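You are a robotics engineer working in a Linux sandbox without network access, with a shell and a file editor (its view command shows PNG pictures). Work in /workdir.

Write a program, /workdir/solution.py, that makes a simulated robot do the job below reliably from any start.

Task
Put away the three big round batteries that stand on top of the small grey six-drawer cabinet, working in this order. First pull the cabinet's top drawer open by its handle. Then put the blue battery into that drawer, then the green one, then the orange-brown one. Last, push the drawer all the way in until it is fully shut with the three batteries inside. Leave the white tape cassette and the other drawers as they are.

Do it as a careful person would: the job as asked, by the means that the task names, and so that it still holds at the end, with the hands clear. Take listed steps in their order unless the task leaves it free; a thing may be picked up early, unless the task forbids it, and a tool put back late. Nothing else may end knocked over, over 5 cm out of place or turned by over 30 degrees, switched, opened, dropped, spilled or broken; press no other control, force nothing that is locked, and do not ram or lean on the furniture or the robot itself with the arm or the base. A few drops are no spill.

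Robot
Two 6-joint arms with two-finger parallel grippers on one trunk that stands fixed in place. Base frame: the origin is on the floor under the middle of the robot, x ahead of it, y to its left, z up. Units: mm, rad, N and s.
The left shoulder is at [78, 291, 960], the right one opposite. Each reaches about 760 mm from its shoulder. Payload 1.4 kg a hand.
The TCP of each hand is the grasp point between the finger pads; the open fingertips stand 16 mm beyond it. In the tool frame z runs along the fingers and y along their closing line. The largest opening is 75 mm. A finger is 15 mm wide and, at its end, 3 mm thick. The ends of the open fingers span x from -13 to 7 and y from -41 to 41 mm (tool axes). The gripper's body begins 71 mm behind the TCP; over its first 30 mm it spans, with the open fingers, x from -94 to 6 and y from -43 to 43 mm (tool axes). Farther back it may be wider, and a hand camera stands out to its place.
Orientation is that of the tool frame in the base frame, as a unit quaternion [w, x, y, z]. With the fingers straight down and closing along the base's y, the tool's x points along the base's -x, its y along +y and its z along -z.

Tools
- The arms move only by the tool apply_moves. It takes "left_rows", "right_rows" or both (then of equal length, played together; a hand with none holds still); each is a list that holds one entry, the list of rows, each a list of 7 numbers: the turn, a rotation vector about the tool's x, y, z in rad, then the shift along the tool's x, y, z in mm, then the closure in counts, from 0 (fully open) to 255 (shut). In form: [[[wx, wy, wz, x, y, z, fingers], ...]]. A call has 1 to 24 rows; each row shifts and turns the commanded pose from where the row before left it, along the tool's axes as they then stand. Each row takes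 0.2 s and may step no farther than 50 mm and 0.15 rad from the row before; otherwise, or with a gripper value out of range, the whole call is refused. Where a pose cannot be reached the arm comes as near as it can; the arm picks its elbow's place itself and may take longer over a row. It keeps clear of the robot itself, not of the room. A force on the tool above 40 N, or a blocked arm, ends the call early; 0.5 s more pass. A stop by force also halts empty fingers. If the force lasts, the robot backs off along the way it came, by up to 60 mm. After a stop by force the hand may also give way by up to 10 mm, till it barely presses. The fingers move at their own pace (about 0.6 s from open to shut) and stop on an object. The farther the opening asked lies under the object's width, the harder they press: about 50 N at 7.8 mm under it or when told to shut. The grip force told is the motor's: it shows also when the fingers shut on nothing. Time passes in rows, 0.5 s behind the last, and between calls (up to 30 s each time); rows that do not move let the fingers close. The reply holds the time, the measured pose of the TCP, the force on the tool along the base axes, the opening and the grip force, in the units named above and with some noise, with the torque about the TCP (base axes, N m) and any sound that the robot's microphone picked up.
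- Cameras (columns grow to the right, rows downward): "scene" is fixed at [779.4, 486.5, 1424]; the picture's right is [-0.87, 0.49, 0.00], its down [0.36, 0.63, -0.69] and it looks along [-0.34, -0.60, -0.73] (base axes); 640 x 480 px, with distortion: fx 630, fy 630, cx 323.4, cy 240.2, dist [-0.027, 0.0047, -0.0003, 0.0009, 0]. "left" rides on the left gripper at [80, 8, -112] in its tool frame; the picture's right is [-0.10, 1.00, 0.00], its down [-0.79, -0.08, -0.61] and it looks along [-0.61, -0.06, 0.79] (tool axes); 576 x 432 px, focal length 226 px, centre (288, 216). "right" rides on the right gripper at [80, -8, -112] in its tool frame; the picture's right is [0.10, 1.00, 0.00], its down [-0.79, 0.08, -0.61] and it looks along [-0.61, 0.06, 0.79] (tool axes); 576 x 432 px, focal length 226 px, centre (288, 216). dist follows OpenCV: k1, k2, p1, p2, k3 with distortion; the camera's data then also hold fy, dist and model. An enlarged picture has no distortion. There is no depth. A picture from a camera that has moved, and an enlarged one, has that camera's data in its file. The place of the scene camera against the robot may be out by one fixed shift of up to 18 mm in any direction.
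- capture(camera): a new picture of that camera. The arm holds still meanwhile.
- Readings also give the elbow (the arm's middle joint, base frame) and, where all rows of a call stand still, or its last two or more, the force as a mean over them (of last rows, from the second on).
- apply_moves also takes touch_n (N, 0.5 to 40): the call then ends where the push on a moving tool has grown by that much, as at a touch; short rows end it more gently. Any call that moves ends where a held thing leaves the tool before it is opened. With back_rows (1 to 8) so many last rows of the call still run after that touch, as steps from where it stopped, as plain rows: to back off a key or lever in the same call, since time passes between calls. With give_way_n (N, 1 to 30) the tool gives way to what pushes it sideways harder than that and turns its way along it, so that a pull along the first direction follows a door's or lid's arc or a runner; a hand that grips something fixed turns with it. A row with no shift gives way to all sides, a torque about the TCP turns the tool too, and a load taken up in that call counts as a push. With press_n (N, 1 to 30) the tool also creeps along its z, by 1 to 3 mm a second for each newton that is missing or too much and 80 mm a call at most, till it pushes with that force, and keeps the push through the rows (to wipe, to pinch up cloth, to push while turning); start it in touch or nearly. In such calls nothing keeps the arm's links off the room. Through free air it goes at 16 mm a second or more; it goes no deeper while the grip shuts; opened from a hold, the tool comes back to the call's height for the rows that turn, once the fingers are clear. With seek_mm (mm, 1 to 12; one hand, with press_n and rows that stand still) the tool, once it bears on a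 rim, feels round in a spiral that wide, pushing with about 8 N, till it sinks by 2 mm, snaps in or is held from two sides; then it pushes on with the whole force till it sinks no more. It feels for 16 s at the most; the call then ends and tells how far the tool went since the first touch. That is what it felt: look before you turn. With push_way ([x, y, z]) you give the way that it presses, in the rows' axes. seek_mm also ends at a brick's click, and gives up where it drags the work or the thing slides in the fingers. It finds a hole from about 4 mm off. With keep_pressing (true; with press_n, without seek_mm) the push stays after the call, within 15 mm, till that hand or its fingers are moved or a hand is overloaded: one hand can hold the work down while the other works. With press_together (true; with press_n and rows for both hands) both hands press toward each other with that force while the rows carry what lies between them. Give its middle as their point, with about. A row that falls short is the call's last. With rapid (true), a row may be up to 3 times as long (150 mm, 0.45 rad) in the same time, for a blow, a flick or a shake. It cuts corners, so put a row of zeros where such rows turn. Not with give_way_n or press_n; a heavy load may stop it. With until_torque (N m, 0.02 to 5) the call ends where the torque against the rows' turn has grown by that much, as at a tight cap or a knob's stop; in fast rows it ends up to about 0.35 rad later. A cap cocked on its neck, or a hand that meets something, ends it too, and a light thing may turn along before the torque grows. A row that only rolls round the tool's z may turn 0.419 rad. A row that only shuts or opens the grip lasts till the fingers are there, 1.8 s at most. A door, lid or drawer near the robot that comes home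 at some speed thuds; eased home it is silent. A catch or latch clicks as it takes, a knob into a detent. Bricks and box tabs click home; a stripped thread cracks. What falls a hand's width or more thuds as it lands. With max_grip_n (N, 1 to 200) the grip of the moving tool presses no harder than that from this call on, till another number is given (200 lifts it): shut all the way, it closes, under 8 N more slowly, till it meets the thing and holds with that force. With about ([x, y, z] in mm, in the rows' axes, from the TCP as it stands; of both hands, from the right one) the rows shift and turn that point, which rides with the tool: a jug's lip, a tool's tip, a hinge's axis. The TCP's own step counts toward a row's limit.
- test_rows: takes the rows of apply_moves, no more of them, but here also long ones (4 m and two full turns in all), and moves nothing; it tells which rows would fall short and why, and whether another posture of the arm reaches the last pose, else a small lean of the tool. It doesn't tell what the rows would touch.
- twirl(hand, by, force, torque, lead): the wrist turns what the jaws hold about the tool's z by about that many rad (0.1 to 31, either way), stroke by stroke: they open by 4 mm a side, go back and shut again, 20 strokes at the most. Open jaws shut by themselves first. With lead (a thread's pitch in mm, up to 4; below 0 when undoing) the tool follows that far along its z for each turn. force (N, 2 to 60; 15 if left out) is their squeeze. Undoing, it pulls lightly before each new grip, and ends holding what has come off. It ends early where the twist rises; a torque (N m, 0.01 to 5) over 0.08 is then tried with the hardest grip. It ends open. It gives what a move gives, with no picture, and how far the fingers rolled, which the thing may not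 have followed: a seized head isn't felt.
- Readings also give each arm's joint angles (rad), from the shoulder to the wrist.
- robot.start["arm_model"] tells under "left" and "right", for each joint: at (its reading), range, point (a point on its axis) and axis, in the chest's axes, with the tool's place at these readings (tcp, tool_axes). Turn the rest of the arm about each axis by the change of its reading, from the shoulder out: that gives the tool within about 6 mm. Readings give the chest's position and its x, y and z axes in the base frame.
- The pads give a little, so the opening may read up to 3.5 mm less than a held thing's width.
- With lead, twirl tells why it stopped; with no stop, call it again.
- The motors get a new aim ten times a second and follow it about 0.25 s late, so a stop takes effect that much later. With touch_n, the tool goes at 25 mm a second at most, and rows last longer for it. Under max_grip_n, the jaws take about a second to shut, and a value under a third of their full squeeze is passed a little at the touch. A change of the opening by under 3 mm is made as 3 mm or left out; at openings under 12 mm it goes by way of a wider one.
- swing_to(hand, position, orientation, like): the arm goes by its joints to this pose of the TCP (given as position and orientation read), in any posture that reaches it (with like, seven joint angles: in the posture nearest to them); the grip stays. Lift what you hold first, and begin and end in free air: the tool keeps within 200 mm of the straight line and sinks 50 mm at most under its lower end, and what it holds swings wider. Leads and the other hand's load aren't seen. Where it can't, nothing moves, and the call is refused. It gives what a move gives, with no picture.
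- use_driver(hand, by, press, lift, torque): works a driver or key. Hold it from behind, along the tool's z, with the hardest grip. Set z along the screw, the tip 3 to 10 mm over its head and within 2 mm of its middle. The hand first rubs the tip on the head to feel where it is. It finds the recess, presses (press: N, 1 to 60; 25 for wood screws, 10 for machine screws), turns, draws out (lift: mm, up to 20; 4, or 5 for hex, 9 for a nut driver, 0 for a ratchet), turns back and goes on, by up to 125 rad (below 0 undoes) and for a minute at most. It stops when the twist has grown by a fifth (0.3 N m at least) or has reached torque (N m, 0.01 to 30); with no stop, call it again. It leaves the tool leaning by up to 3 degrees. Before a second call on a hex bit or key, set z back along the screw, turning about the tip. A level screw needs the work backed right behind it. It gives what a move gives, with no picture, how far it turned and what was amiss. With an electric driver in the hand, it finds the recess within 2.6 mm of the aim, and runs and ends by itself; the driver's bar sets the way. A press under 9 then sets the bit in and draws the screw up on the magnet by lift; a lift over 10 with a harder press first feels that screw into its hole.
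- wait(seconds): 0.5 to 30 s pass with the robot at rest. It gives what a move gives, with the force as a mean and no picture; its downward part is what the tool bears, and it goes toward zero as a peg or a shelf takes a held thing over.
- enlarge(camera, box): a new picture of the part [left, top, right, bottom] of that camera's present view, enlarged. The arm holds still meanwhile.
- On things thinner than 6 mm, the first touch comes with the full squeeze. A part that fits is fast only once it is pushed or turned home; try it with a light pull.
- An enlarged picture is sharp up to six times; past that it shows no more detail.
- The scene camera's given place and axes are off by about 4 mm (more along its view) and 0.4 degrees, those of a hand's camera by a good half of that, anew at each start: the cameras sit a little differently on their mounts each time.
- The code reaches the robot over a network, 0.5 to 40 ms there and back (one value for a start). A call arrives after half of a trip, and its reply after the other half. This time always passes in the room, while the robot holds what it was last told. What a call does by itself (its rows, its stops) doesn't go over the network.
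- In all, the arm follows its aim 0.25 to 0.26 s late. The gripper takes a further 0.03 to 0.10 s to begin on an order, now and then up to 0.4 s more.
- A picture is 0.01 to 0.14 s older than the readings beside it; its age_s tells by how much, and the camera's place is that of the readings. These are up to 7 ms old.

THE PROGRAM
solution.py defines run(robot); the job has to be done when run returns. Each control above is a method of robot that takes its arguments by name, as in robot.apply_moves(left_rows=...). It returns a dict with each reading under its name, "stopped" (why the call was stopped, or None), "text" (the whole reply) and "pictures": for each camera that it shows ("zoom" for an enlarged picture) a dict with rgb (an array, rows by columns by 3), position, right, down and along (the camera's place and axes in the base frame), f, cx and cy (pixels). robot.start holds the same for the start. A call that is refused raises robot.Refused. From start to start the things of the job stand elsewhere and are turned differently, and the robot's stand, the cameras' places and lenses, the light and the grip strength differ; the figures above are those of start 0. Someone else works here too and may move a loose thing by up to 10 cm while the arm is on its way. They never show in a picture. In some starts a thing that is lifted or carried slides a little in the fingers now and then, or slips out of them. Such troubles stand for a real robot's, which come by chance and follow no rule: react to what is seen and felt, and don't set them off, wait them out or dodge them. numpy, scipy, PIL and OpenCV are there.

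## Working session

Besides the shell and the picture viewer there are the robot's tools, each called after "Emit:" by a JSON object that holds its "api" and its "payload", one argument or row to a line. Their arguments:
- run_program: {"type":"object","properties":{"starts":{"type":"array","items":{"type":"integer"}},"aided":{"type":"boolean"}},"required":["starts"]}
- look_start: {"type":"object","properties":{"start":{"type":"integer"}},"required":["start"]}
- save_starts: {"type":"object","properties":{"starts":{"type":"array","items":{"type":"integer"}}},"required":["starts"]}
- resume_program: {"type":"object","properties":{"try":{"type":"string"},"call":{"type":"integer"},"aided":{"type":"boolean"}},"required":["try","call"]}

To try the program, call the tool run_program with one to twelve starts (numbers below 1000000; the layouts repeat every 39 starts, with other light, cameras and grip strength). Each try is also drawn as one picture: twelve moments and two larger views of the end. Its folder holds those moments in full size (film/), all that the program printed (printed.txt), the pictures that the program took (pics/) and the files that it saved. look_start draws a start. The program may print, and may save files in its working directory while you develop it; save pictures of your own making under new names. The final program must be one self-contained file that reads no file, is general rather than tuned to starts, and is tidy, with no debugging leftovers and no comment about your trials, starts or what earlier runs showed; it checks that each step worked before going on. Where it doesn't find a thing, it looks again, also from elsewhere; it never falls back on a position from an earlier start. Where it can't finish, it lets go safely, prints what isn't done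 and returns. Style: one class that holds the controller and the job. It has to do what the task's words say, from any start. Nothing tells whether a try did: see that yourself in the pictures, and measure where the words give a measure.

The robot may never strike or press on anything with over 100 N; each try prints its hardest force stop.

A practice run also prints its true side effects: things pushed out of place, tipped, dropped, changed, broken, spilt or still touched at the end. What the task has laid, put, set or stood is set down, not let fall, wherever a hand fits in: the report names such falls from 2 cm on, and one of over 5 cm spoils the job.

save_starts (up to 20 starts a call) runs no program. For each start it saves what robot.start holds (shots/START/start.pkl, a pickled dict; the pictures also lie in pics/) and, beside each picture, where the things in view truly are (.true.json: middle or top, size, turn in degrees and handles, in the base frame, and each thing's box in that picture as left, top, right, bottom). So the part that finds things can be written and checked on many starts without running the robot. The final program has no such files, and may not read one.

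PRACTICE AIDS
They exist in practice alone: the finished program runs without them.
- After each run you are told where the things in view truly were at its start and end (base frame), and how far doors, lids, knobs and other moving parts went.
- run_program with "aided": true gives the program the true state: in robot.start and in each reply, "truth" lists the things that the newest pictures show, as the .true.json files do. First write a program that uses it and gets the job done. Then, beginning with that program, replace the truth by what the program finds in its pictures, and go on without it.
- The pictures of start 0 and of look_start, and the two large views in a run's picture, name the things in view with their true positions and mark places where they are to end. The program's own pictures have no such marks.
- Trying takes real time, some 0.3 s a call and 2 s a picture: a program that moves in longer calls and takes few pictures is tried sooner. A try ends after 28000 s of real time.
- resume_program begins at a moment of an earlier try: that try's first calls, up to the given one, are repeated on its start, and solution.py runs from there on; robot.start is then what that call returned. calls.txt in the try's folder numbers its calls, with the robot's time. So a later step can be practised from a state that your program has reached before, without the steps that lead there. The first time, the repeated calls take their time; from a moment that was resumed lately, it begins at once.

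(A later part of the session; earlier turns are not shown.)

Emit:
{"api": "run_program", "payload": {
  "starts": [162,200,201,202,203,204,205,206,207,208,209,210],
  "aided": true
}}

```text
start 162: the program ran to its end; ended at 261 s after 208 calls; force stops 0; side effects: none; picture: runs/059_start162/film.png
truly, at the start (base frame, mm): top manuals cabinet drawer middle [748.0, 30.0, 537.0], slid to 0.0 (shut 0.0, open 315.0); d cell middle [656.0, -28.0, 650.0], turned 150.0 degrees; d cell middle [727.0, -1.0, 650.0], turned -89.0 degrees; d cell middle [675.0, 150.0, 650.0], turned 21.0 degrees; dehumidifier power button middle [662.0, -415.0, 920.0], slid to -0.0 (shut 0.0, open 4.0)
truly, at the end (base frame, mm): top manuals cabinet drawer middle [748.0, 30.0, 537.0], slid to 0.0 (shut 0.0, open 315.0); d cell middle [776.0, 7.0, 545.0], turned -150.0 degrees; d cell middle [859.0, -30.0, 531.0], turned -78.0 degrees; d cell middle [783.0, 65.0, 545.0], turned -38.0 degrees; furnace burner door middle [348.0, 643.0, 1160.0], turned to 0.0 degrees (shut 0.0, open 100.0); humidity dial middle [655.0, -620.0, 912.0], turned to 70.0 degrees (shut 0.0, open 140.0)
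truly, parts that move: top manuals cabinet drawer slides from 0 (shut) to 315 (open) mm: 0 at the start, 0 to 240.2 on the way, 0 at the end; dehumidifier power button slides from 0 (shut) to 4 (open) mm: -0 at the start, -0 to -0 on the way, -0 at the end; furnace service switch turns from 0 (shut) to 50 (open) degrees: 50 at the start, 50 to 50 on the way, 50 at the end; second manuals cabinet drawer slides from 0 (shut) to 315 (open) mm: 0 at the start, 0 to 0 on the way, 0 at the end; third manuals cabinet drawer slides from 0 (shut) to 315 (open) mm: 0 at the start, 0 to 0 on the way, 0 at the end; fourth manuals cabinet drawer slides from 0 (shut) to 315 (open) mm: 0 at the start, 0 to 0 on the way, 0 at the end; humidity dial turns from 0 (shut) to 140 (open) degrees: 70 at the start, 70 to 70 on the way, 70 at the end; fifth manuals cabinet drawer slides from 0 (shut) to 315 (open) mm: 0 at the start, 0 to 0 on the way, 0 at the end
Done: open the top drawer.
Done: put the blue battery in.
An attempt was broken off: the right arm was stopped: stopped in row 8 (right hand): the held thing left the tool; the commanded pose is now the measured one.
Done: put the green battery in.
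Done: put the orange-brown battery in.
Done: shut the drawer.

start 200: the program ran to its end; ended at 213 s after 176 calls; force stops 0; side effects: none; picture: runs/059_start200/film.png
truly, at the start (base frame, mm): top manuals cabinet drawer middle [648.0, -20.0, 537.0], slid to 0.0 (shut 0.0, open 315.0); d cell middle [558.0, -90.0, 650.0], turned 136.0 degrees; d cell middle [625.0, -103.0, 650.0], turned 65.0 degrees; d cell middle [580.0, 94.0, 650.0], turned 145.0 degrees; dehumidifier power button middle [562.0, -465.0, 920.0], slid to -0.0 (shut 0.0, open 4.0); furnace service switch middle [425.0, 548.0, 780.0], turned to 50.0 degrees (shut 0.0, open 50.0)
truly, at the end (base frame, mm): top manuals cabinet drawer middle [648.0, -20.0, 537.0], slid to 0.0 (shut 0.0, open 315.0); d cell middle [670.0, -73.0, 545.0], turned -165.0 degrees; d cell middle [674.0, 5.0, 545.0], turned 139.0 degrees; d cell middle [619.0, 19.0, 545.0], turned 180.0 degrees; dehumidifier power button middle [562.0, -465.0, 920.0], slid to -0.0 (shut 0.0, open 4.0); furnace service switch middle [425.0, 548.0, 780.0], turned to 50.0 degrees (shut 0.0, open 50.0); furnace burner door middle [248.0, 593.0, 1160.0], turned to 0.0 degrees (shut 0.0, open 100.0)
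truly, parts that move: top manuals cabinet drawer slides from 0 (shut) to 315 (open) mm: 0 at the start, 0 to 219 on the way, 0 at the end; dehumidifier power button slides from 0 (shut) to 4 (open) mm: -0 at the start, -0 to -0 on the way, -0 at the end; furnace service switch turns from 0 (shut) to 50 (open) degrees: 50 at the start, 50 to 50 on the way, 50 at the end; furnace burner door turns from 0 (shut) to 100 (open) degrees: 0 at the start, 0 to 0 on the way, 0 at the end; second manuals cabinet drawer slides from 0 (shut) to 315 (open) mm: 0 at the start, 0 to 0 on the way, 0 at the end; third manuals cabinet drawer slides from 0 (shut) to 315 (open) mm: 0 at the start, 0 to 0 on the way, 0 at the end; fourth manuals cabinet drawer slides from 0 (shut) to 315 (open) mm: 0 at the start, 0 to 0 on the way, 0 at the end; fifth manuals cabinet drawer slides from 0 (shut) to 315 (open) mm: 0 at the start, 0 to 0 on the way, 0 at the end
Done: open the top drawer.
Done: put the blue battery in.
Done: put the green battery in.
Done: put the orange-brown battery in.
Done: shut the drawer.

start 201: the program ran to its end; ended at 275 s after 221 calls; force stops 0; side effects: none; picture: runs/059_start201/film.png
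truly, at the start (base frame, mm): top manuals cabinet drawer middle [748.0, 30.0, 537.0], slid to 0.0 (shut 0.0, open 315.0); d cell middle [656.0, -28.0, 650.0], turned 150.0 degrees; d cell middle [727.0, -1.0, 650.0], turned -89.0 degrees; d cell middle [675.0, 150.0, 650.0], turned 21.0 degrees; dehumidifier power button middle [662.0, -415.0, 920.0], slid to -0.0 (shut 0.0, open 4.0)
truly, at the end (base frame, mm): top manuals cabinet drawer middle [748.0, 30.0, 537.0], slid to 0.0 (shut 0.0, open 315.0); d cell middle [804.0, 5.0, 545.0], turned -164.0 degrees; d cell middle [749.0, 36.0, 545.0], turned -145.0 degrees; d cell middle [735.0, -34.0, 545.0], turned -43.0 degrees; furnace service switch middle [525.0, 598.0, 780.0], turned to 50.0 degrees (shut 0.0, open 50.0); furnace burner door middle [348.0, 643.0, 1160.0], turned to 0.0 degrees (shut 0.0, open 100.0); humidity dial middle [655.0, -620.0, 912.0], turned to 70.0 degrees (shut 0.0, open 140.0)
truly, parts that move: top manuals cabinet drawer slides from 0 (shut) to 315 (open) mm: 0 at the start, 0 to 238.6 on the way, 0 at the end; dehumidifier power button slides from 0 (shut) to 4 (open) mm: -0 at the start, -0 to -0 on the way, -0 at the end; furnace service switch turns from 0 (shut) to 50 (open) degrees: 50 at the start, 50 to 50 on the way, 50 at the end; furnace burner door turns from 0 (shut) to 100 (open) degrees: 0 at the start, 0 to 0 on the way, 0 at the end; second manuals cabinet drawer slides from 0 (shut) to 315 (open) mm: 0 at the start, 0 to 0 on the way, 0 at the end; third manuals cabinet drawer slides from 0 (shut) to 315 (open) mm: 0 at the start, 0 to 0 on the way, 0 at the end; fourth manuals cabinet drawer slides from 0 (shut) to 315 (open) mm: 0 at the start, 0 to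 0 on the way, 0 at the end; humidity dial turns from 0 (shut) to 140 (open) degrees: 70 at the start, 70 to 70 on the way, 70 at the end
Done: open the top drawer.
Done: put the blue battery in.
Done: put the green battery in.
Done: put the orange-brown battery in.
Done: shut the drawer.

start 202: the program ran to its end; ended at 220 s after 182 calls; force stops 1, the hardest at 40 N; side effects: none; picture: runs/059_start202/film.png
truly, at the start (base frame, mm): top manuals cabinet drawer middle [648.0, -70.0, 537.0], slid to 0.0 (shut 0.0, open 315.0); d cell middle [685.0, -49.0, 650.0], turned 162.0 degrees; d cell middle [638.0, -165.0, 650.0], turned -44.0 degrees; d cell middle [555.0, -43.0, 650.0], turned 92.0 degrees; dehumidifier power button middle [562.0, -515.0, 920.0], slid to -0.0 (shut 0.0, open 4.0)
truly, at the end (base frame, mm): top manuals cabinet drawer middle [648.0, -70.0, 537.0], slid to 0.0 (shut 0.0, open 315.0); d cell middle [669.0, -74.0, 545.0], turned -148.0 degrees; d cell middle [644.0, -9.0, 545.0], turned 155.0 degrees; dehumidifier power button middle [562.0, -515.0, 920.0], slid to -0.0 (shut 0.0, open 4.0); furnace burner door middle [248.0, 543.0, 1160.0], turned to 0.0 degrees (shut 0.0, open 100.0)
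truly, parts that move: top manuals cabinet drawer slides from 0 (shut) to 315 (open) mm: 0 at the start, 0 to 220.7 on the way, 0 at the end; dehumidifier power button slides from 0 (shut) to 4 (open) mm: -0 at the start, -0 to -0 on the way, -0 at the end; second manuals cabinet drawer slides from 0 (shut) to 315 (open) mm: 0 at the start, 0 to 0 on the way, 0 at the end; third manuals cabinet drawer slides from 0 (shut) to 315 (open) mm: 0 at the start, 0 to 0 on the way, 0 at the end; fourth manuals cabinet drawer slides from 0 (shut) to 315 (open) mm: 0 at the start, 0 to 0 on the way, 0 at the end; fifth manuals cabinet drawer slides from 0 (shut) to 315 (open) mm: 0 at the start, 0 to 0 on the way, 0 at the end; furnace service switch turns from 0 (shut) to 50 (open) degrees: 50 at the start, 50 to 50 on the way, 50 at the end; furnace burner door turns from 0 (shut) to 100 (open) degrees: 0 at the start, 0 to 0 on the way, 0 at the end
Done: open the top drawer.
Done: put the blue battery in.
An attempt was broken off: the right arm was stopped: stopped in row 10 (right hand): the held thing left the tool; the commanded pose is now the measured one.
Done: put the green battery in.
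Done: put the orange-brown battery in.
Done: shut the drawer.

start 203: the program ran to its end; ended at 250 s after 208 calls; force stops 0; side effects: none; picture: runs/059_start203/film.png
truly, at the start (base frame, mm): top manuals cabinet drawer middle [698.0, 30.0, 537.0], slid to 0.0 (shut 0.0, open 315.0); d cell middle [710.0, -65.0, 650.0], turned -7.0 degrees; d cell middle [624.0, 32.0, 650.0], turned 112.0 degrees; d cell middle [724.0, 58.0, 650.0], turned -40.0 degrees; dehumidifier power button middle [612.0, -415.0, 920.0], slid to -0.0 (shut 0.0, open 4.0)
truly, at the end (base frame, mm): top manuals cabinet drawer middle [698.0, 30.0, 537.0], slid to 0.0 (shut 0.0, open 315.0); d cell middle [736.0, 7.0, 545.0], turned 60.0 degrees; d cell middle [736.0, 71.0, 545.0], turned 64.0 degrees; d cell middle [681.0, 69.0, 545.0], turned -96.0 degrees; dehumidifier power button middle [612.0, -415.0, 920.0], slid to -0.0 (shut 0.0, open 4.0); furnace burner door middle [298.0, 643.0, 1160.0], turned to 0.0 degrees (shut 0.0, open 100.0)
truly, parts that move: top manuals cabinet drawer slides from 0 (shut) to 315 (open) mm: 0 at the start, 0 to 236.2 on the way, 0 at the end; dehumidifier power button slides from 0 (shut) to 4 (open) mm: -0 at the start, -0 to -0 on the way, -0 at the end; second manuals cabinet drawer slides from 0 (shut) to 315 (open) mm: 0 at the start, 0 to 0 on the way, 0 at the end; third manuals cabinet drawer slides from 0 (shut) to 315 (open) mm: 0 at the start, 0 to 0 on the way, 0 at the end; humidity dial turns from 0 (shut) to 140 (open) degrees: 70 at the start, 70 to 70 on the way, 70 at the end; fourth manuals cabinet drawer slides from 0 (shut) to 315 (open) mm: 0 at the start, 0 to 0 on the way, 0 at the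 end; fifth manuals cabinet drawer slides from 0 (shut) to 315 (open) mm: 0 at the start, 0 to 0 on the way, 0 at the end; furnace service switch turns from 0 (shut) to 50 (open) degrees: 50 at the start, 50 to 50 on the way, 50 at the end
Done: open the top drawer.
Done: put the blue battery in.
Done: put the green battery in.
Done: put the orange-brown battery in.
Done: shut the drawer.

start 204: the program ran to its end; ended at 244 s after 189 calls; force stops 0; side effects: none; picture: runs/059_start204/film.png
truly, at the start (base frame, mm): top manuals cabinet drawer middle [543.0, 444.0, 537.0], slid to 0.0 (shut 0.0, open 315.0); d cell middle [573.0, 502.0, 650.0], turned 136.0 degrees; d cell middle [532.0, 551.0, 650.0], turned -142.0 degrees; d cell middle [489.0, 506.0, 650.0], turned 44.0 degrees
truly, at the end (base frame, mm): top manuals cabinet drawer middle [543.0, 444.0, 537.0], slid to 0.0 (shut 0.0, open 315.0); d cell middle [613.0, 431.0, 545.0], turned 80.0 degrees; d cell middle [535.0, 509.0, 545.0], turned 151.0 degrees; d cell middle [565.0, 422.0, 545.0], turned 24.0 degrees; furnace service switch middle [-16.0, 688.0, 780.0], turned to 50.0 degrees (shut 0.0, open 50.0)
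truly, parts that move: top manuals cabinet drawer slides from 0 (shut) to 315 (open) mm: 0 at the start, 0 to 242.4 on the way, 0 at the end; furnace service switch turns from 0 (shut) to 50 (open) degrees: 50 at the start, 50 to 50 on the way, 50 at the end; second manuals cabinet drawer slides from 0 (shut) to 315 (open) mm: 0 at the start, 0 to 0 on the way, 0 at the end; third manuals cabinet drawer slides from 0 (shut) to 315 (open) mm: 0 at the start, 0 to 0 on the way, 0 at the end; fourth manuals cabinet drawer slides from 0 (shut) to 315 (open) mm: 0 at the start, 0 to 0 on the way, 0 at the end; fifth manuals cabinet drawer slides from 0 (shut) to 315 (open) mm: 0 at the start, 0 to 0 on the way, 0 at the end; dehumidifier power button slides from 0 (shut) to 4 (open) mm: -0 at the start, -0 to -0 on the way, -0 at the end
Done: open the top drawer.
Done: put the blue battery in.
Done: put the green battery in.
Done: put the orange-brown battery in.
Done: shut the drawer.

start 205: the program ran to its end; ended at 281 s after 219 calls; force stops 0; side effects: none; picture: runs/059_start205/film.png
truly, at the start (base frame, mm): top manuals cabinet drawer middle [698.0, 30.0, 537.0], slid to 0.0 (shut 0.0, open 315.0); d cell middle [705.0, 6.0, 650.0], turned 174.0 degrees; d cell middle [758.0, -67.0, 650.0], turned 51.0 degrees; d cell middle [634.0, 66.0, 650.0], turned -134.0 degrees
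truly, at the end (base frame, mm): top manuals cabinet drawer middle [698.0, 30.0, 537.0], slid to 0.0 (shut 0.0, open 315.0); d cell middle [771.0, -17.0, 545.0], turned 156.0 degrees; d cell middle [703.0, 24.0, 545.0], turned 98.0 degrees; d cell middle [778.0, 52.0, 545.0], turned -129.0 degrees; furnace burner door middle [298.0, 643.0, 1160.0], turned to 0.0 degrees (shut 0.0, open 100.0)
truly, parts that move: top manuals cabinet drawer slides from 0 (shut) to 315 (open) mm: 0 at the start, 0 to 239.3 on the way, 0 at the end; furnace service switch turns from 0 (shut) to 50 (open) degrees: 50 at the start, 50 to 50 on the way, 50 at the end; second manuals cabinet drawer slides from 0 (shut) to 315 (open) mm: 0 at the start, 0 to 0 on the way, 0 at the end; third manuals cabinet drawer slides from 0 (shut) to 315 (open) mm: 0 at the start, 0 to 0 on the way, 0 at the end; fourth manuals cabinet drawer slides from 0 (shut) to 315 (open) mm: 0 at the start, 0 to 0 on the way, 0 at the end; fifth manuals cabinet drawer slides from 0 (shut) to 315 (open) mm: 0 at the start, 0 to 0 on the way, 0 at the end; dehumidifier power button slides from 0 (shut) to 4 (open) mm: -0 at the start, -0 to -0 on the way, -0 at the end; humidity dial turns from 0 (shut) to 140 (open) degrees: 70 at the start, 70 to 70 on the way, 70 at the end
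Done: open the top drawer.
Done: put the blue battery in.
Done: put the green battery in.
Done: put the orange-brown battery in.
Done: shut the drawer.

start 206: the program ran to its end; ended at 406 s after 336 calls; force stops 0; side effects: none; picture: runs/059_start206/film.png
truly, at the start (base frame, mm): top manuals cabinet drawer middle [648.0, -70.0, 537.0], slid to 0.0 (shut 0.0, open 315.0); d cell middle [666.0, -43.0, 650.0], turned -78.0 degrees; d cell middle [637.0, 41.0, 650.0], turned -146.0 degrees; d cell middle [751.0, -75.0, 650.0], turned -161.0 degrees; dehumidifier power button middle [562.0, -515.0, 920.0], slid to -0.0 (shut 0.0, open 4.0)
truly, at the end (base frame, mm): top manuals cabinet drawer middle [648.0, -70.0, 537.0], slid to 0.0 (shut 0.0, open 315.0); d cell middle [684.0, -78.0, 545.0], turned -18.0 degrees; d cell middle [623.0, -73.0, 545.0], turned 134.0 degrees; dehumidifier power button middle [562.0, -515.0, 920.0], slid to -0.0 (shut 0.0, open 4.0); humidity dial middle [555.0, -720.0, 912.0], turned to 70.0 degrees (shut 0.0, open 140.0); furnace burner door middle [248.0, 543.0, 1160.0], turned to 0.0 degrees (shut 0.0, open 100.0)
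truly, parts that move: top manuals cabinet drawer slides from 0 (shut) to 315 (open) mm: 0 at the start, 0 to 229.2 on the way, 0 at the end; dehumidifier power button slides from 0 (shut) to 4 (open) mm: -0 at the start, -0 to -0 on the way, -0 at the end; furnace burner door turns from 0 (shut) to 100 (open) degrees: 0 at the start, 0 to 0 on the way, 0 at the end; humidity dial turns from 0 (shut) to 140 (open) degrees: 70 at the start, 70 to 70 on the way, 70 at the end; second manuals cabinet drawer slides from 0 (shut) to 315 (open) mm: 0 at the start, 0 to 0 on the way, 0 at the end; third manuals cabinet drawer slides from 0 (shut) to 315 (open) mm: 0 at the start, 0 to 0 on the way, 0 at the end; fourth manuals cabinet drawer slides from 0 (shut) to 315 (open) mm: 0 at the start, 0 to 0 on the way, 0 at the end; fifth manuals cabinet drawer slides from 0 (shut) to 315 (open) mm: 0 at the start, 0 to 0 on the way, 0 at the end
Done: open the top drawer.
Done: put the blue battery in.
Done: put the green battery in.
Done: put the orange-brown battery in.
Done: shut the drawer.

start 207: the program ran to its end; ended at 280 s after 226 calls; force stops 0; side effects: none; picture: runs/059_start207/film.png
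truly, at the start (base frame, mm): top manuals cabinet drawer middle [578.0, 338.0, 537.0], slid to 0.0 (shut 0.0, open 315.0); d cell middle [663.0, 367.0, 650.0], turned 34.0 degrees; d cell middle [606.0, 523.0, 650.0], turned -116.0 degrees; d cell middle [555.0, 477.0, 650.0], turned -60.0 degrees; furnace service switch middle [19.0, 582.0, 780.0], turned to 50.0 degrees (shut 0.0, open 50.0); new label tape cassette middle [668.0, 478.0, 630.0], turned 135.0 degrees
truly, at the end (base frame, mm): top manuals cabinet drawer middle [578.0, 338.0, 537.0], slid to 0.0 (shut 0.0, open 315.0); d cell middle [574.0, 389.0, 545.0], turned -12.0 degrees; d cell middle [664.0, 343.0, 545.0], turned -85.0 degrees; d cell middle [613.0, 285.0, 545.0], turned -67.0 degrees; furnace service switch middle [19.0, 582.0, 780.0], turned to 50.0 degrees (shut 0.0, open 50.0); new label tape cassette middle [668.0, 478.0, 630.0], turned 135.0 degrees
truly, parts that move: top manuals cabinet drawer slides from 0 (shut) to 315 (open) mm: 0 at the start, 0 to 241 on the way, 0 at the end; furnace service switch turns from 0 (shut) to 50 (open) degrees: 50 at the start, 50 to 50 on the way, 50 at the end; second manuals cabinet drawer slides from 0 (shut) to 315 (open) mm: 0 at the start, 0 to 0 on the way, 0 at the end; third manuals cabinet drawer slides from 0 (shut) to 315 (open) mm: 0 at the start, 0 to 0 on the way, 0 at the end; fourth manuals cabinet drawer slides from 0 (shut) to 315 (open) mm: 0 at the start, 0 to 0 on the way, 0 at the end; fifth manuals cabinet drawer slides from 0 (shut) to 315 (open) mm: 0 at the start, 0 to 0 on the way, 0 at the end; dehumidifier power button slides from 0 (shut) to 4 (open) mm: -0 at the start, -0 to -0 on the way, -0 at the end
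Done: open the top drawer.
Done: put the blue battery in.
Done: put the green battery in.
Done: put the orange-brown battery in.
Done: shut the drawer.

start 208: the program ran to its end; ended at 224 s after 179 calls; force stops 0; side effects: none; picture: runs/059_start208/film.png
truly, at the start (base frame, mm): top manuals cabinet drawer middle [648.0, -70.0, 537.0], slid to 0.0 (shut 0.0, open 315.0); d cell middle [583.0, -67.0, 650.0], turned 24.0 degrees; d cell middle [676.0, -18.0, 650.0], turned 117.0 degrees; d cell middle [605.0, 37.0, 650.0], turned 141.0 degrees; furnace service switch middle [425.0, 498.0, 780.0], turned to 50.0 degrees (shut 0.0, open 50.0)
truly, at the end (base frame, mm): top manuals cabinet drawer middle [648.0, -70.0, 537.0], slid to 0.0 (shut 0.0, open 315.0); d cell middle [685.0, -22.0, 545.0], turned 59.0 degrees; d cell middle [681.0, -79.0, 545.0], turned 149.0 degrees; d cell middle [629.0, -105.0, 545.0], turned 159.0 degrees; dehumidifier power button middle [562.0, -515.0, 920.0], slid to -0.0 (shut 0.0, open 4.0); furnace burner door middle [248.0, 543.0, 1160.0], turned to 0.0 degrees (shut 0.0, open 100.0)
truly, parts that move: top manuals cabinet drawer slides from 0 (shut) to 315 (open) mm: 0 at the start, 0 to 228 on the way, 0 at the end; furnace service switch turns from 0 (shut) to 50 (open) degrees: 50 at the start, 50 to 50 on the way, 50 at the end; second manuals cabinet drawer slides from 0 (shut) to 315 (open) mm: 0 at the start, 0 to 0 on the way, 0 at the end; third manuals cabinet drawer slides from 0 (shut) to 315 (open) mm: 0 at the start, 0 to 0 on the way, 0 at the end; fourth manuals cabinet drawer slides from 0 (shut) to 315 (open) mm: 0 at the start, 0 to 0 on the way, 0 at the end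; fifth manuals cabinet drawer slides from 0 (shut) to 315 (open) mm: 0 at the start, 0 to 0 on the way, 0 at the end; furnace burner door turns from 0 (shut) to 100 (open) degrees: 0 at the start, 0 to 0 on the way, 0 at the end; dehumidifier power button slides from 0 (shut) to 4 (open) mm: -0 at the start, -0 to -0 on the way, -0 at the end
Done: open the top drawer.
Done: put the blue battery in.
Done: put the green battery in.
Done: put the orange-brown battery in.
Done: shut the drawer.

start 209: the program ran to its end; ended at 230 s after 184 calls; force stops 0; side effects: none; picture: runs/059_start209/film.png
truly, at the start (base frame, mm): top manuals cabinet drawer middle [698.0, -20.0, 537.0], slid to 0.0 (shut 0.0, open 315.0); d cell middle [656.0, 47.0, 650.0], turned 128.0 degrees; d cell middle [685.0, -100.0, 650.0], turned 28.0 degrees; d cell middle [612.0, -48.0, 650.0], turned 149.0 degrees
truly, at the end (base frame, mm): top manuals cabinet drawer middle [698.0, -20.0, 537.0], slid to 0.0 (shut 0.0, open 315.0); d cell middle [771.0, -67.0, 545.0], turned 128.0 degrees; d cell middle [701.0, -43.0, 545.0], turned 96.0 degrees; d cell middle [742.0, 24.0, 545.0], turned 174.0 degrees; dehumidifier power button middle [612.0, -465.0, 920.0], slid to -0.0 (shut 0.0, open 4.0); humidity dial middle [605.0, -670.0, 912.0], turned to 70.0 degrees (shut 0.0, open 140.0); furnace burner door middle [298.0, 593.0, 1160.0], turned to 0.0 degrees (shut 0.0, open 100.0)
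truly, parts that move: top manuals cabinet drawer slides from 0 (shut) to 315 (open) mm: 0 at the start, 0 to 239.3 on the way, 0 at the end; dehumidifier power button slides from 0 (shut) to 4 (open) mm: -0 at the start, -0 to -0 on the way, -0 at the end; furnace burner door turns from 0 (shut) to 100 (open) degrees: 0 at the start, 0 to 0 on the way, 0 at the end; second manuals cabinet drawer slides from 0 (shut) to 315 (open) mm: 0 at the start, 0 to 0 on the way, 0 at the end; third manuals cabinet drawer slides from 0 (shut) to 315 (open) mm: 0 at the start, 0 to 0 on the way, 0 at the end; fourth manuals cabinet drawer slides from 0 (shut) to 315 (open) mm: 0 at the start, 0 to 0 on the way, 0 at the end; fifth manuals cabinet drawer slides from 0 (shut) to 315 (open) mm: 0 at the start, 0 to 0 on the way, 0 at the end; furnace service switch turns from 0 (shut) to 50 (open) degrees: 50 at the start, 50 to 50 on the way, 50 at the end
Done: open the top drawer.
Done: put the blue battery in.
Done: put the green battery in.
Done: put the orange-brown battery in.
Done: shut the drawer.

start 210: the program ran to its end; ended at 220 s after 172 calls; force stops 0; side effects: none; picture: runs/059_start210/film.png
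truly, at the start (base frame, mm): top manuals cabinet drawer middle [543.0, 444.0, 537.0], slid to 0.0 (shut 0.0, open 315.0); d cell middle [650.0, 426.0, 650.0], turned -42.0 degrees; d cell middle [519.0, 539.0, 650.0], turned 63.0 degrees; d cell middle [501.0, 400.0, 650.0], turned -3.0 degrees; furnace service switch middle [-16.0, 688.0, 780.0], turned to 50.0 degrees (shut 0.0, open 50.0)
truly, at the end (base frame, mm): top manuals cabinet drawer middle [543.0, 444.0, 537.0], slid to 0.0 (shut 0.0, open 315.0); d cell middle [633.0, 461.0, 545.0], turned -6.0 degrees; d cell middle [533.0, 509.0, 545.0], turned -2.0 degrees; d cell middle [576.0, 388.0, 545.0], turned -58.0 degrees; furnace service switch middle [-16.0, 688.0, 780.0], turned to 50.0 degrees (shut 0.0, open 50.0)
truly, parts that move: top manuals cabinet drawer slides from 0 (shut) to 315 (open) mm: 0 at the start, 0 to 241.6 on the way, 0 at the end; furnace service switch turns from 0 (shut) to 50 (open) degrees: 50 at the start, 50 to 50 on the way, 50 at the end; second manuals cabinet drawer slides from 0 (shut) to 315 (open) mm: 0 at the start, 0 to 0 on the way, 0 at the end; third manuals cabinet drawer slides from 0 (shut) to 315 (open) mm: 0 at the start, 0 to 0 on the way, 0 at the end; fourth manuals cabinet drawer slides from 0 (shut) to 315 (open) mm: 0 at the start, 0 to 0 on the way, 0 at the end; fifth manuals cabinet drawer slides from 0 (shut) to 315 (open) mm: 0 at the start, 0 to 0 on the way, 0 at the end; dehumidifier power button slides from 0 (shut) to 4 (open) mm: -0 at the start, -0 to -0 on the way, -0 at the end
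Done: open the top drawer.
Done: put the blue battery in.
Done: put the green battery in.
Done: put the orange-brown battery in.
Done: shut the drawer.
```

```bash
cd /workdir; python3 chk.py 059 | cut -c1-600; for r in 059_start162 059_start202; do echo == $r; n=$(grep -n "left the tool" runs/$r/trace.txt | head -1 | cut -d: -f1); sed -n "$((n-14)),$((n+14))p" runs/$r/trace.txt | grep -v calibrate| cut -c1-190; done
```

```text
059_start162 | OK | ['r54:32.4', 'r77b6S:30.8', 'r59:30.2', 'l44:32.1'] | weak1 F14 catch13/3 | 143:move<put<stow stopped in row 8 (right hand): the held thing left the tool; the comma | 143:g tilt (-11, -60, 531, 90) | 143:still_held False
059_start200 | OK | ['r25:31.0', 'r38:32.2', 'l25:31.6'] | weak1 F26 catch24/7
059_start201 | OK | ['r49:32.1', 'l75b8S:30.6', 'l59:30.6', 'l38:31.8'] | weak0 F27 catch23/5
059_start202 | OK | ['r59:32.3', 'r38:31.5', 'r32:30.4'] | weak1 F20 catch19/4 | 88:g moved (108, -95, 650)->(36, -29, 650) | 116:move<put<stow stopped in row 10 (right hand): the held thing left the tool; the comm | 116:g tilt (-29, -26, 531, 90) | 116:still_held False | 171:shut_drawer heard: click stopped in row 4 (right hand): the force on the tool pass
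059_start203 | OK | ['r59:30.6', 'l44:31.9', 'l66S:31.0'] | weak1 F19 catch18/4 | 165:o moved (142, 30, 652)->(130, 35, 671)
059_start204 | OK | ['l18:32.0', 'l18:31.6', 'l18:30.4'] | weak1 F11 catch11/3 | 46:b moved (181, 20, 650)->(121, -45, 650)
059_start205 | OK | ['l63b10:31.9', 'r73b7S:30.8', 'r59:31.2', 'l38:30.4'] | weak1 F29 catch27/7
059_start206 | OK | ['l44:30.2', 'l44:32.2', 'r59:32.3', 'r25:31.6', 'l69b11S:32.5'] | weak1 F18 catch17/5 | 110:g moved (36, 16, 650)->(25, 10, 723) | 111:g moved (25, 10, 723)->(25, 10, 746) | 114:g tilt (199, -59, 742, 47) | 115:g moved (199, -59, 742)->(198, -59, 712) | 121:g tilt (196, -60, 702, 38) | 128:g tilt (204, -55, 716, 48) | 134:g moved (205, -56, 716)->(216, -54, 686) | 135:g moved (216, -54, 686)->(239, -50, 690) | 138:g moved (239, -50, 690)->(234, -51, 679) | 141:g moved (234, -51, 679)->(231, -51, 668) | 152:g moved (232, -50, 671)->(231, -33, 676) | 153:g moved (231, -33, 6
059_start207 | OK | ['l38:31.6', 'l25:30.2', 'l49:32.5', 'l18:30.2'] | weak1 F14 catch14/4
059_start208 | OK | ['r32:32.4', 'r59:30.7', 'l38:31.9'] | weak1 F23 catch22/5
059_start209 | OK | ['l49:30.5', 'r49:30.4', 'r38:32.1'] | weak1 F24 catch21/5
059_start210 | OK | ['l38:31.7', 'l18:32.3', 'l18:31.4'] | weak1 F16 catch16/3
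== 059_start162
  > note_things b[-90.2 -21.7 545.9] g[ 53.9 -49.4 649.8] o[ 47.4 124.6 650. ] cass [198.8   0.  640. ] 0.8s
  > close_look True [ 33.8 -60.5 723.3] az 24 tilt 59 s [ 2.6  1.4 -1.6] 0.1s
  > plan_pick right [ 53.9 -49.4 664.8] az 24 tilt 59 bite 16 open 75 room 14 lim [6.8] g m124 0.1s
134 166.5 r 9 move<pick<stow [ 53.7 -50.  672.9] F [-6 -3  4] w 74.8
  > close_look True [ 57.  -50.3 672.3] az 24 tilt 59 s [ 5.9  1.2 -2.3] 0.1s
136 168.0 r 4 settle<pick<stow [ 53.4 -50.4 663.5] F [-6 -4  3] w 74.8
137 169.3 r 4 settle<pick<stow [ 54.4 -49.4 664. ] F [-6 -4  3] w 74.8
138 171.0 r 4 grip<shut_on<pick<stow [ 54.7 -49.3 664.4] F [-3 -2  3] w 30.2
139 173.2 r 8 shift<lift<put<stow [ 44.3 -54.7 667. ] F [ 6  2 -5] w 30.2
   TRUTH 139 {'slide': 239.4, 'cells': [(-92, -24, 545, 0), (39, -56, 651, 3), (45, 120, 650, 0)]}
140 175.1 r 7 shift<lift<put<stow [ 44.4 -54.1 693.2] F [ 7  3 -6] w 30.2
   TRUTH 140 {'slide': 239.4, 'cells': [(-92, -24, 545, 0), (39, -55, 677, 3), (45, 120, 650, 0)]}
  > still_held True [7.6 0.7 2.9] tilt -57.4 0.1s
  > plan_carry [-40.2 -14.4 560.7] az 10 tilt 57 via [  2.1 -34.2 687. ] cell [-42. -14. 546.] 0.0s
143 177.6 r 11 move<put<stow [-29.8 -22.4 682.3] F [0 0 1] w 0.0 stopped in row 8 (right hand): the held thing left the tool; the commanded pose is now the measured one
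   TRUTH 143 {'slide': 240.2, 'cells': [(-95, -23, 545, 0), (-11, -60, 531, 90), (45, 120, 650, 0)]}
  > still_held False  0.0s
144 179.4 r 6 shift<park<survey<is_stowed<stow [-27.5 -21.9 762.5] F [ 3  1 -2] w 0.0
146 182.7 r 14 move<travel<park<survey<is_stowed<stow [-220.4 -292.6  916.2] F [ 0  1 -1] w 75.1
  > measure_slide 241.0 0.1s
  > note_things b[-96.3 -23.5 545.9] g[-15.5 -61.6 532.5] L-170 o[ 44.3 120.4 649.8] cass [198.9   0.2 640. ] 1.6s
  > measure_slide 240.0 0.1s
  > note_things b[-96.2 -23.8 545.9] g[-10.7 -61.6 532.6] L-166 o[ 43.9 121.  649.8] cass [198.6   0.1 640. ] 0.8s
== 059_start202
105 122.3 r 4 settle<pick<stow [ 36.8 -27.  665.7] F [-5 -2  3] w 74.9
106 123.6 r 4 settle<pick<stow [ 37.2 -27.1 665.9] F [-5 -1  2] w 74.9
107 124.9 r 4 settle<pick<stow [ 39.  -26.7 666.2] F [-2 -1  2] w 74.9
108 126.2 r 4 settle<pick<stow [ 35.4 -28.8 662.3] F [-3  0  2] w 74.9
109 127.5 r 4 settle<pick<stow [ 35.3 -28.5 662.4] F [-4  0  2] w 74.9
110 128.8 r 4 settle<pick<stow [ 35.7 -28.  662.7] F [-4 -1  1] w 74.9
111 130.6 r 4 grip<shut_on<pick<stow [ 35.5 -27.8 662.9] F [-5 -2  2] w 31.5
   TRUTH 111 {'slide': 220.0, 'cells': [(-67, -10, 545, 0), (37, -30, 650, 0), (25, 27, 650, 0)]}
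112 132.7 r 8 shift<lift<put<stow [ 27.6 -29.8 676.7] F [ 6  1 -4] w 31.5
   TRUTH 112 {'slide': 220.0, 'cells': [(-67, -10, 545, 0), (28, -32, 663, 2), (25, 27, 650, 0)]}
113 134.4 r 6 shift<lift<put<stow [ 27.5 -29.5 692.9] F [ 6  0 -4] w 31.5
   TRUTH 113 {'slide': 220.0, 'cells': [(-67, -10, 545, 0), (28, -31, 679, 2), (25, 27, 650, 0)]}
  > still_held True [ 3.6 -1.2  5.4] tilt -39.0 0.1s
  > plan_carry [-126.7   29.2  559.1] az 5 tilt 39 via [-49.6  -0.2 685.9] cell [-126.   28.  546.] 0.1s
116 137.4 r 17 move<put<stow [-62.8   4.  683.9] F [0 0 0] w 0.0 stopped in row 10 (right hand): the held thing left the tool; the commanded pose is now the measured one
   TRUTH 116 {'slide': 220.7, 'cells': [(-83, -5, 545, 0), (-29, -26, 531, 90), (25, 27, 650, 0)]}
  > still_held False  0.0s
117 139.2 r 6 shift<park<survey<is_stowed<stow [-61.1   4.7 761.3] F [ 3  1 -2] w 0.0
119 142.3 r 13 move<travel<park<survey<is_stowed<stow [-131.8 -304.6  922.1] F [-3  3 -1] w 74.5
  > measure_slide 221.0 0.1s
  > note_things b[-85.1  -4.7 545.9] g[-29.4 -27.8 532.7] L-44 o[ 23.9  26.9 649.7] cass [279.8  41.6 640. ] 1.3s
  > measure_slide 221.0 0.1s
  > note_things b[-84.9  -4.9 545.8] g[-29.2 -27.3 532.7] L-43 o[ 24.   26.7 649.7] cass [279.7  41.6 640. ] 0.6s
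```

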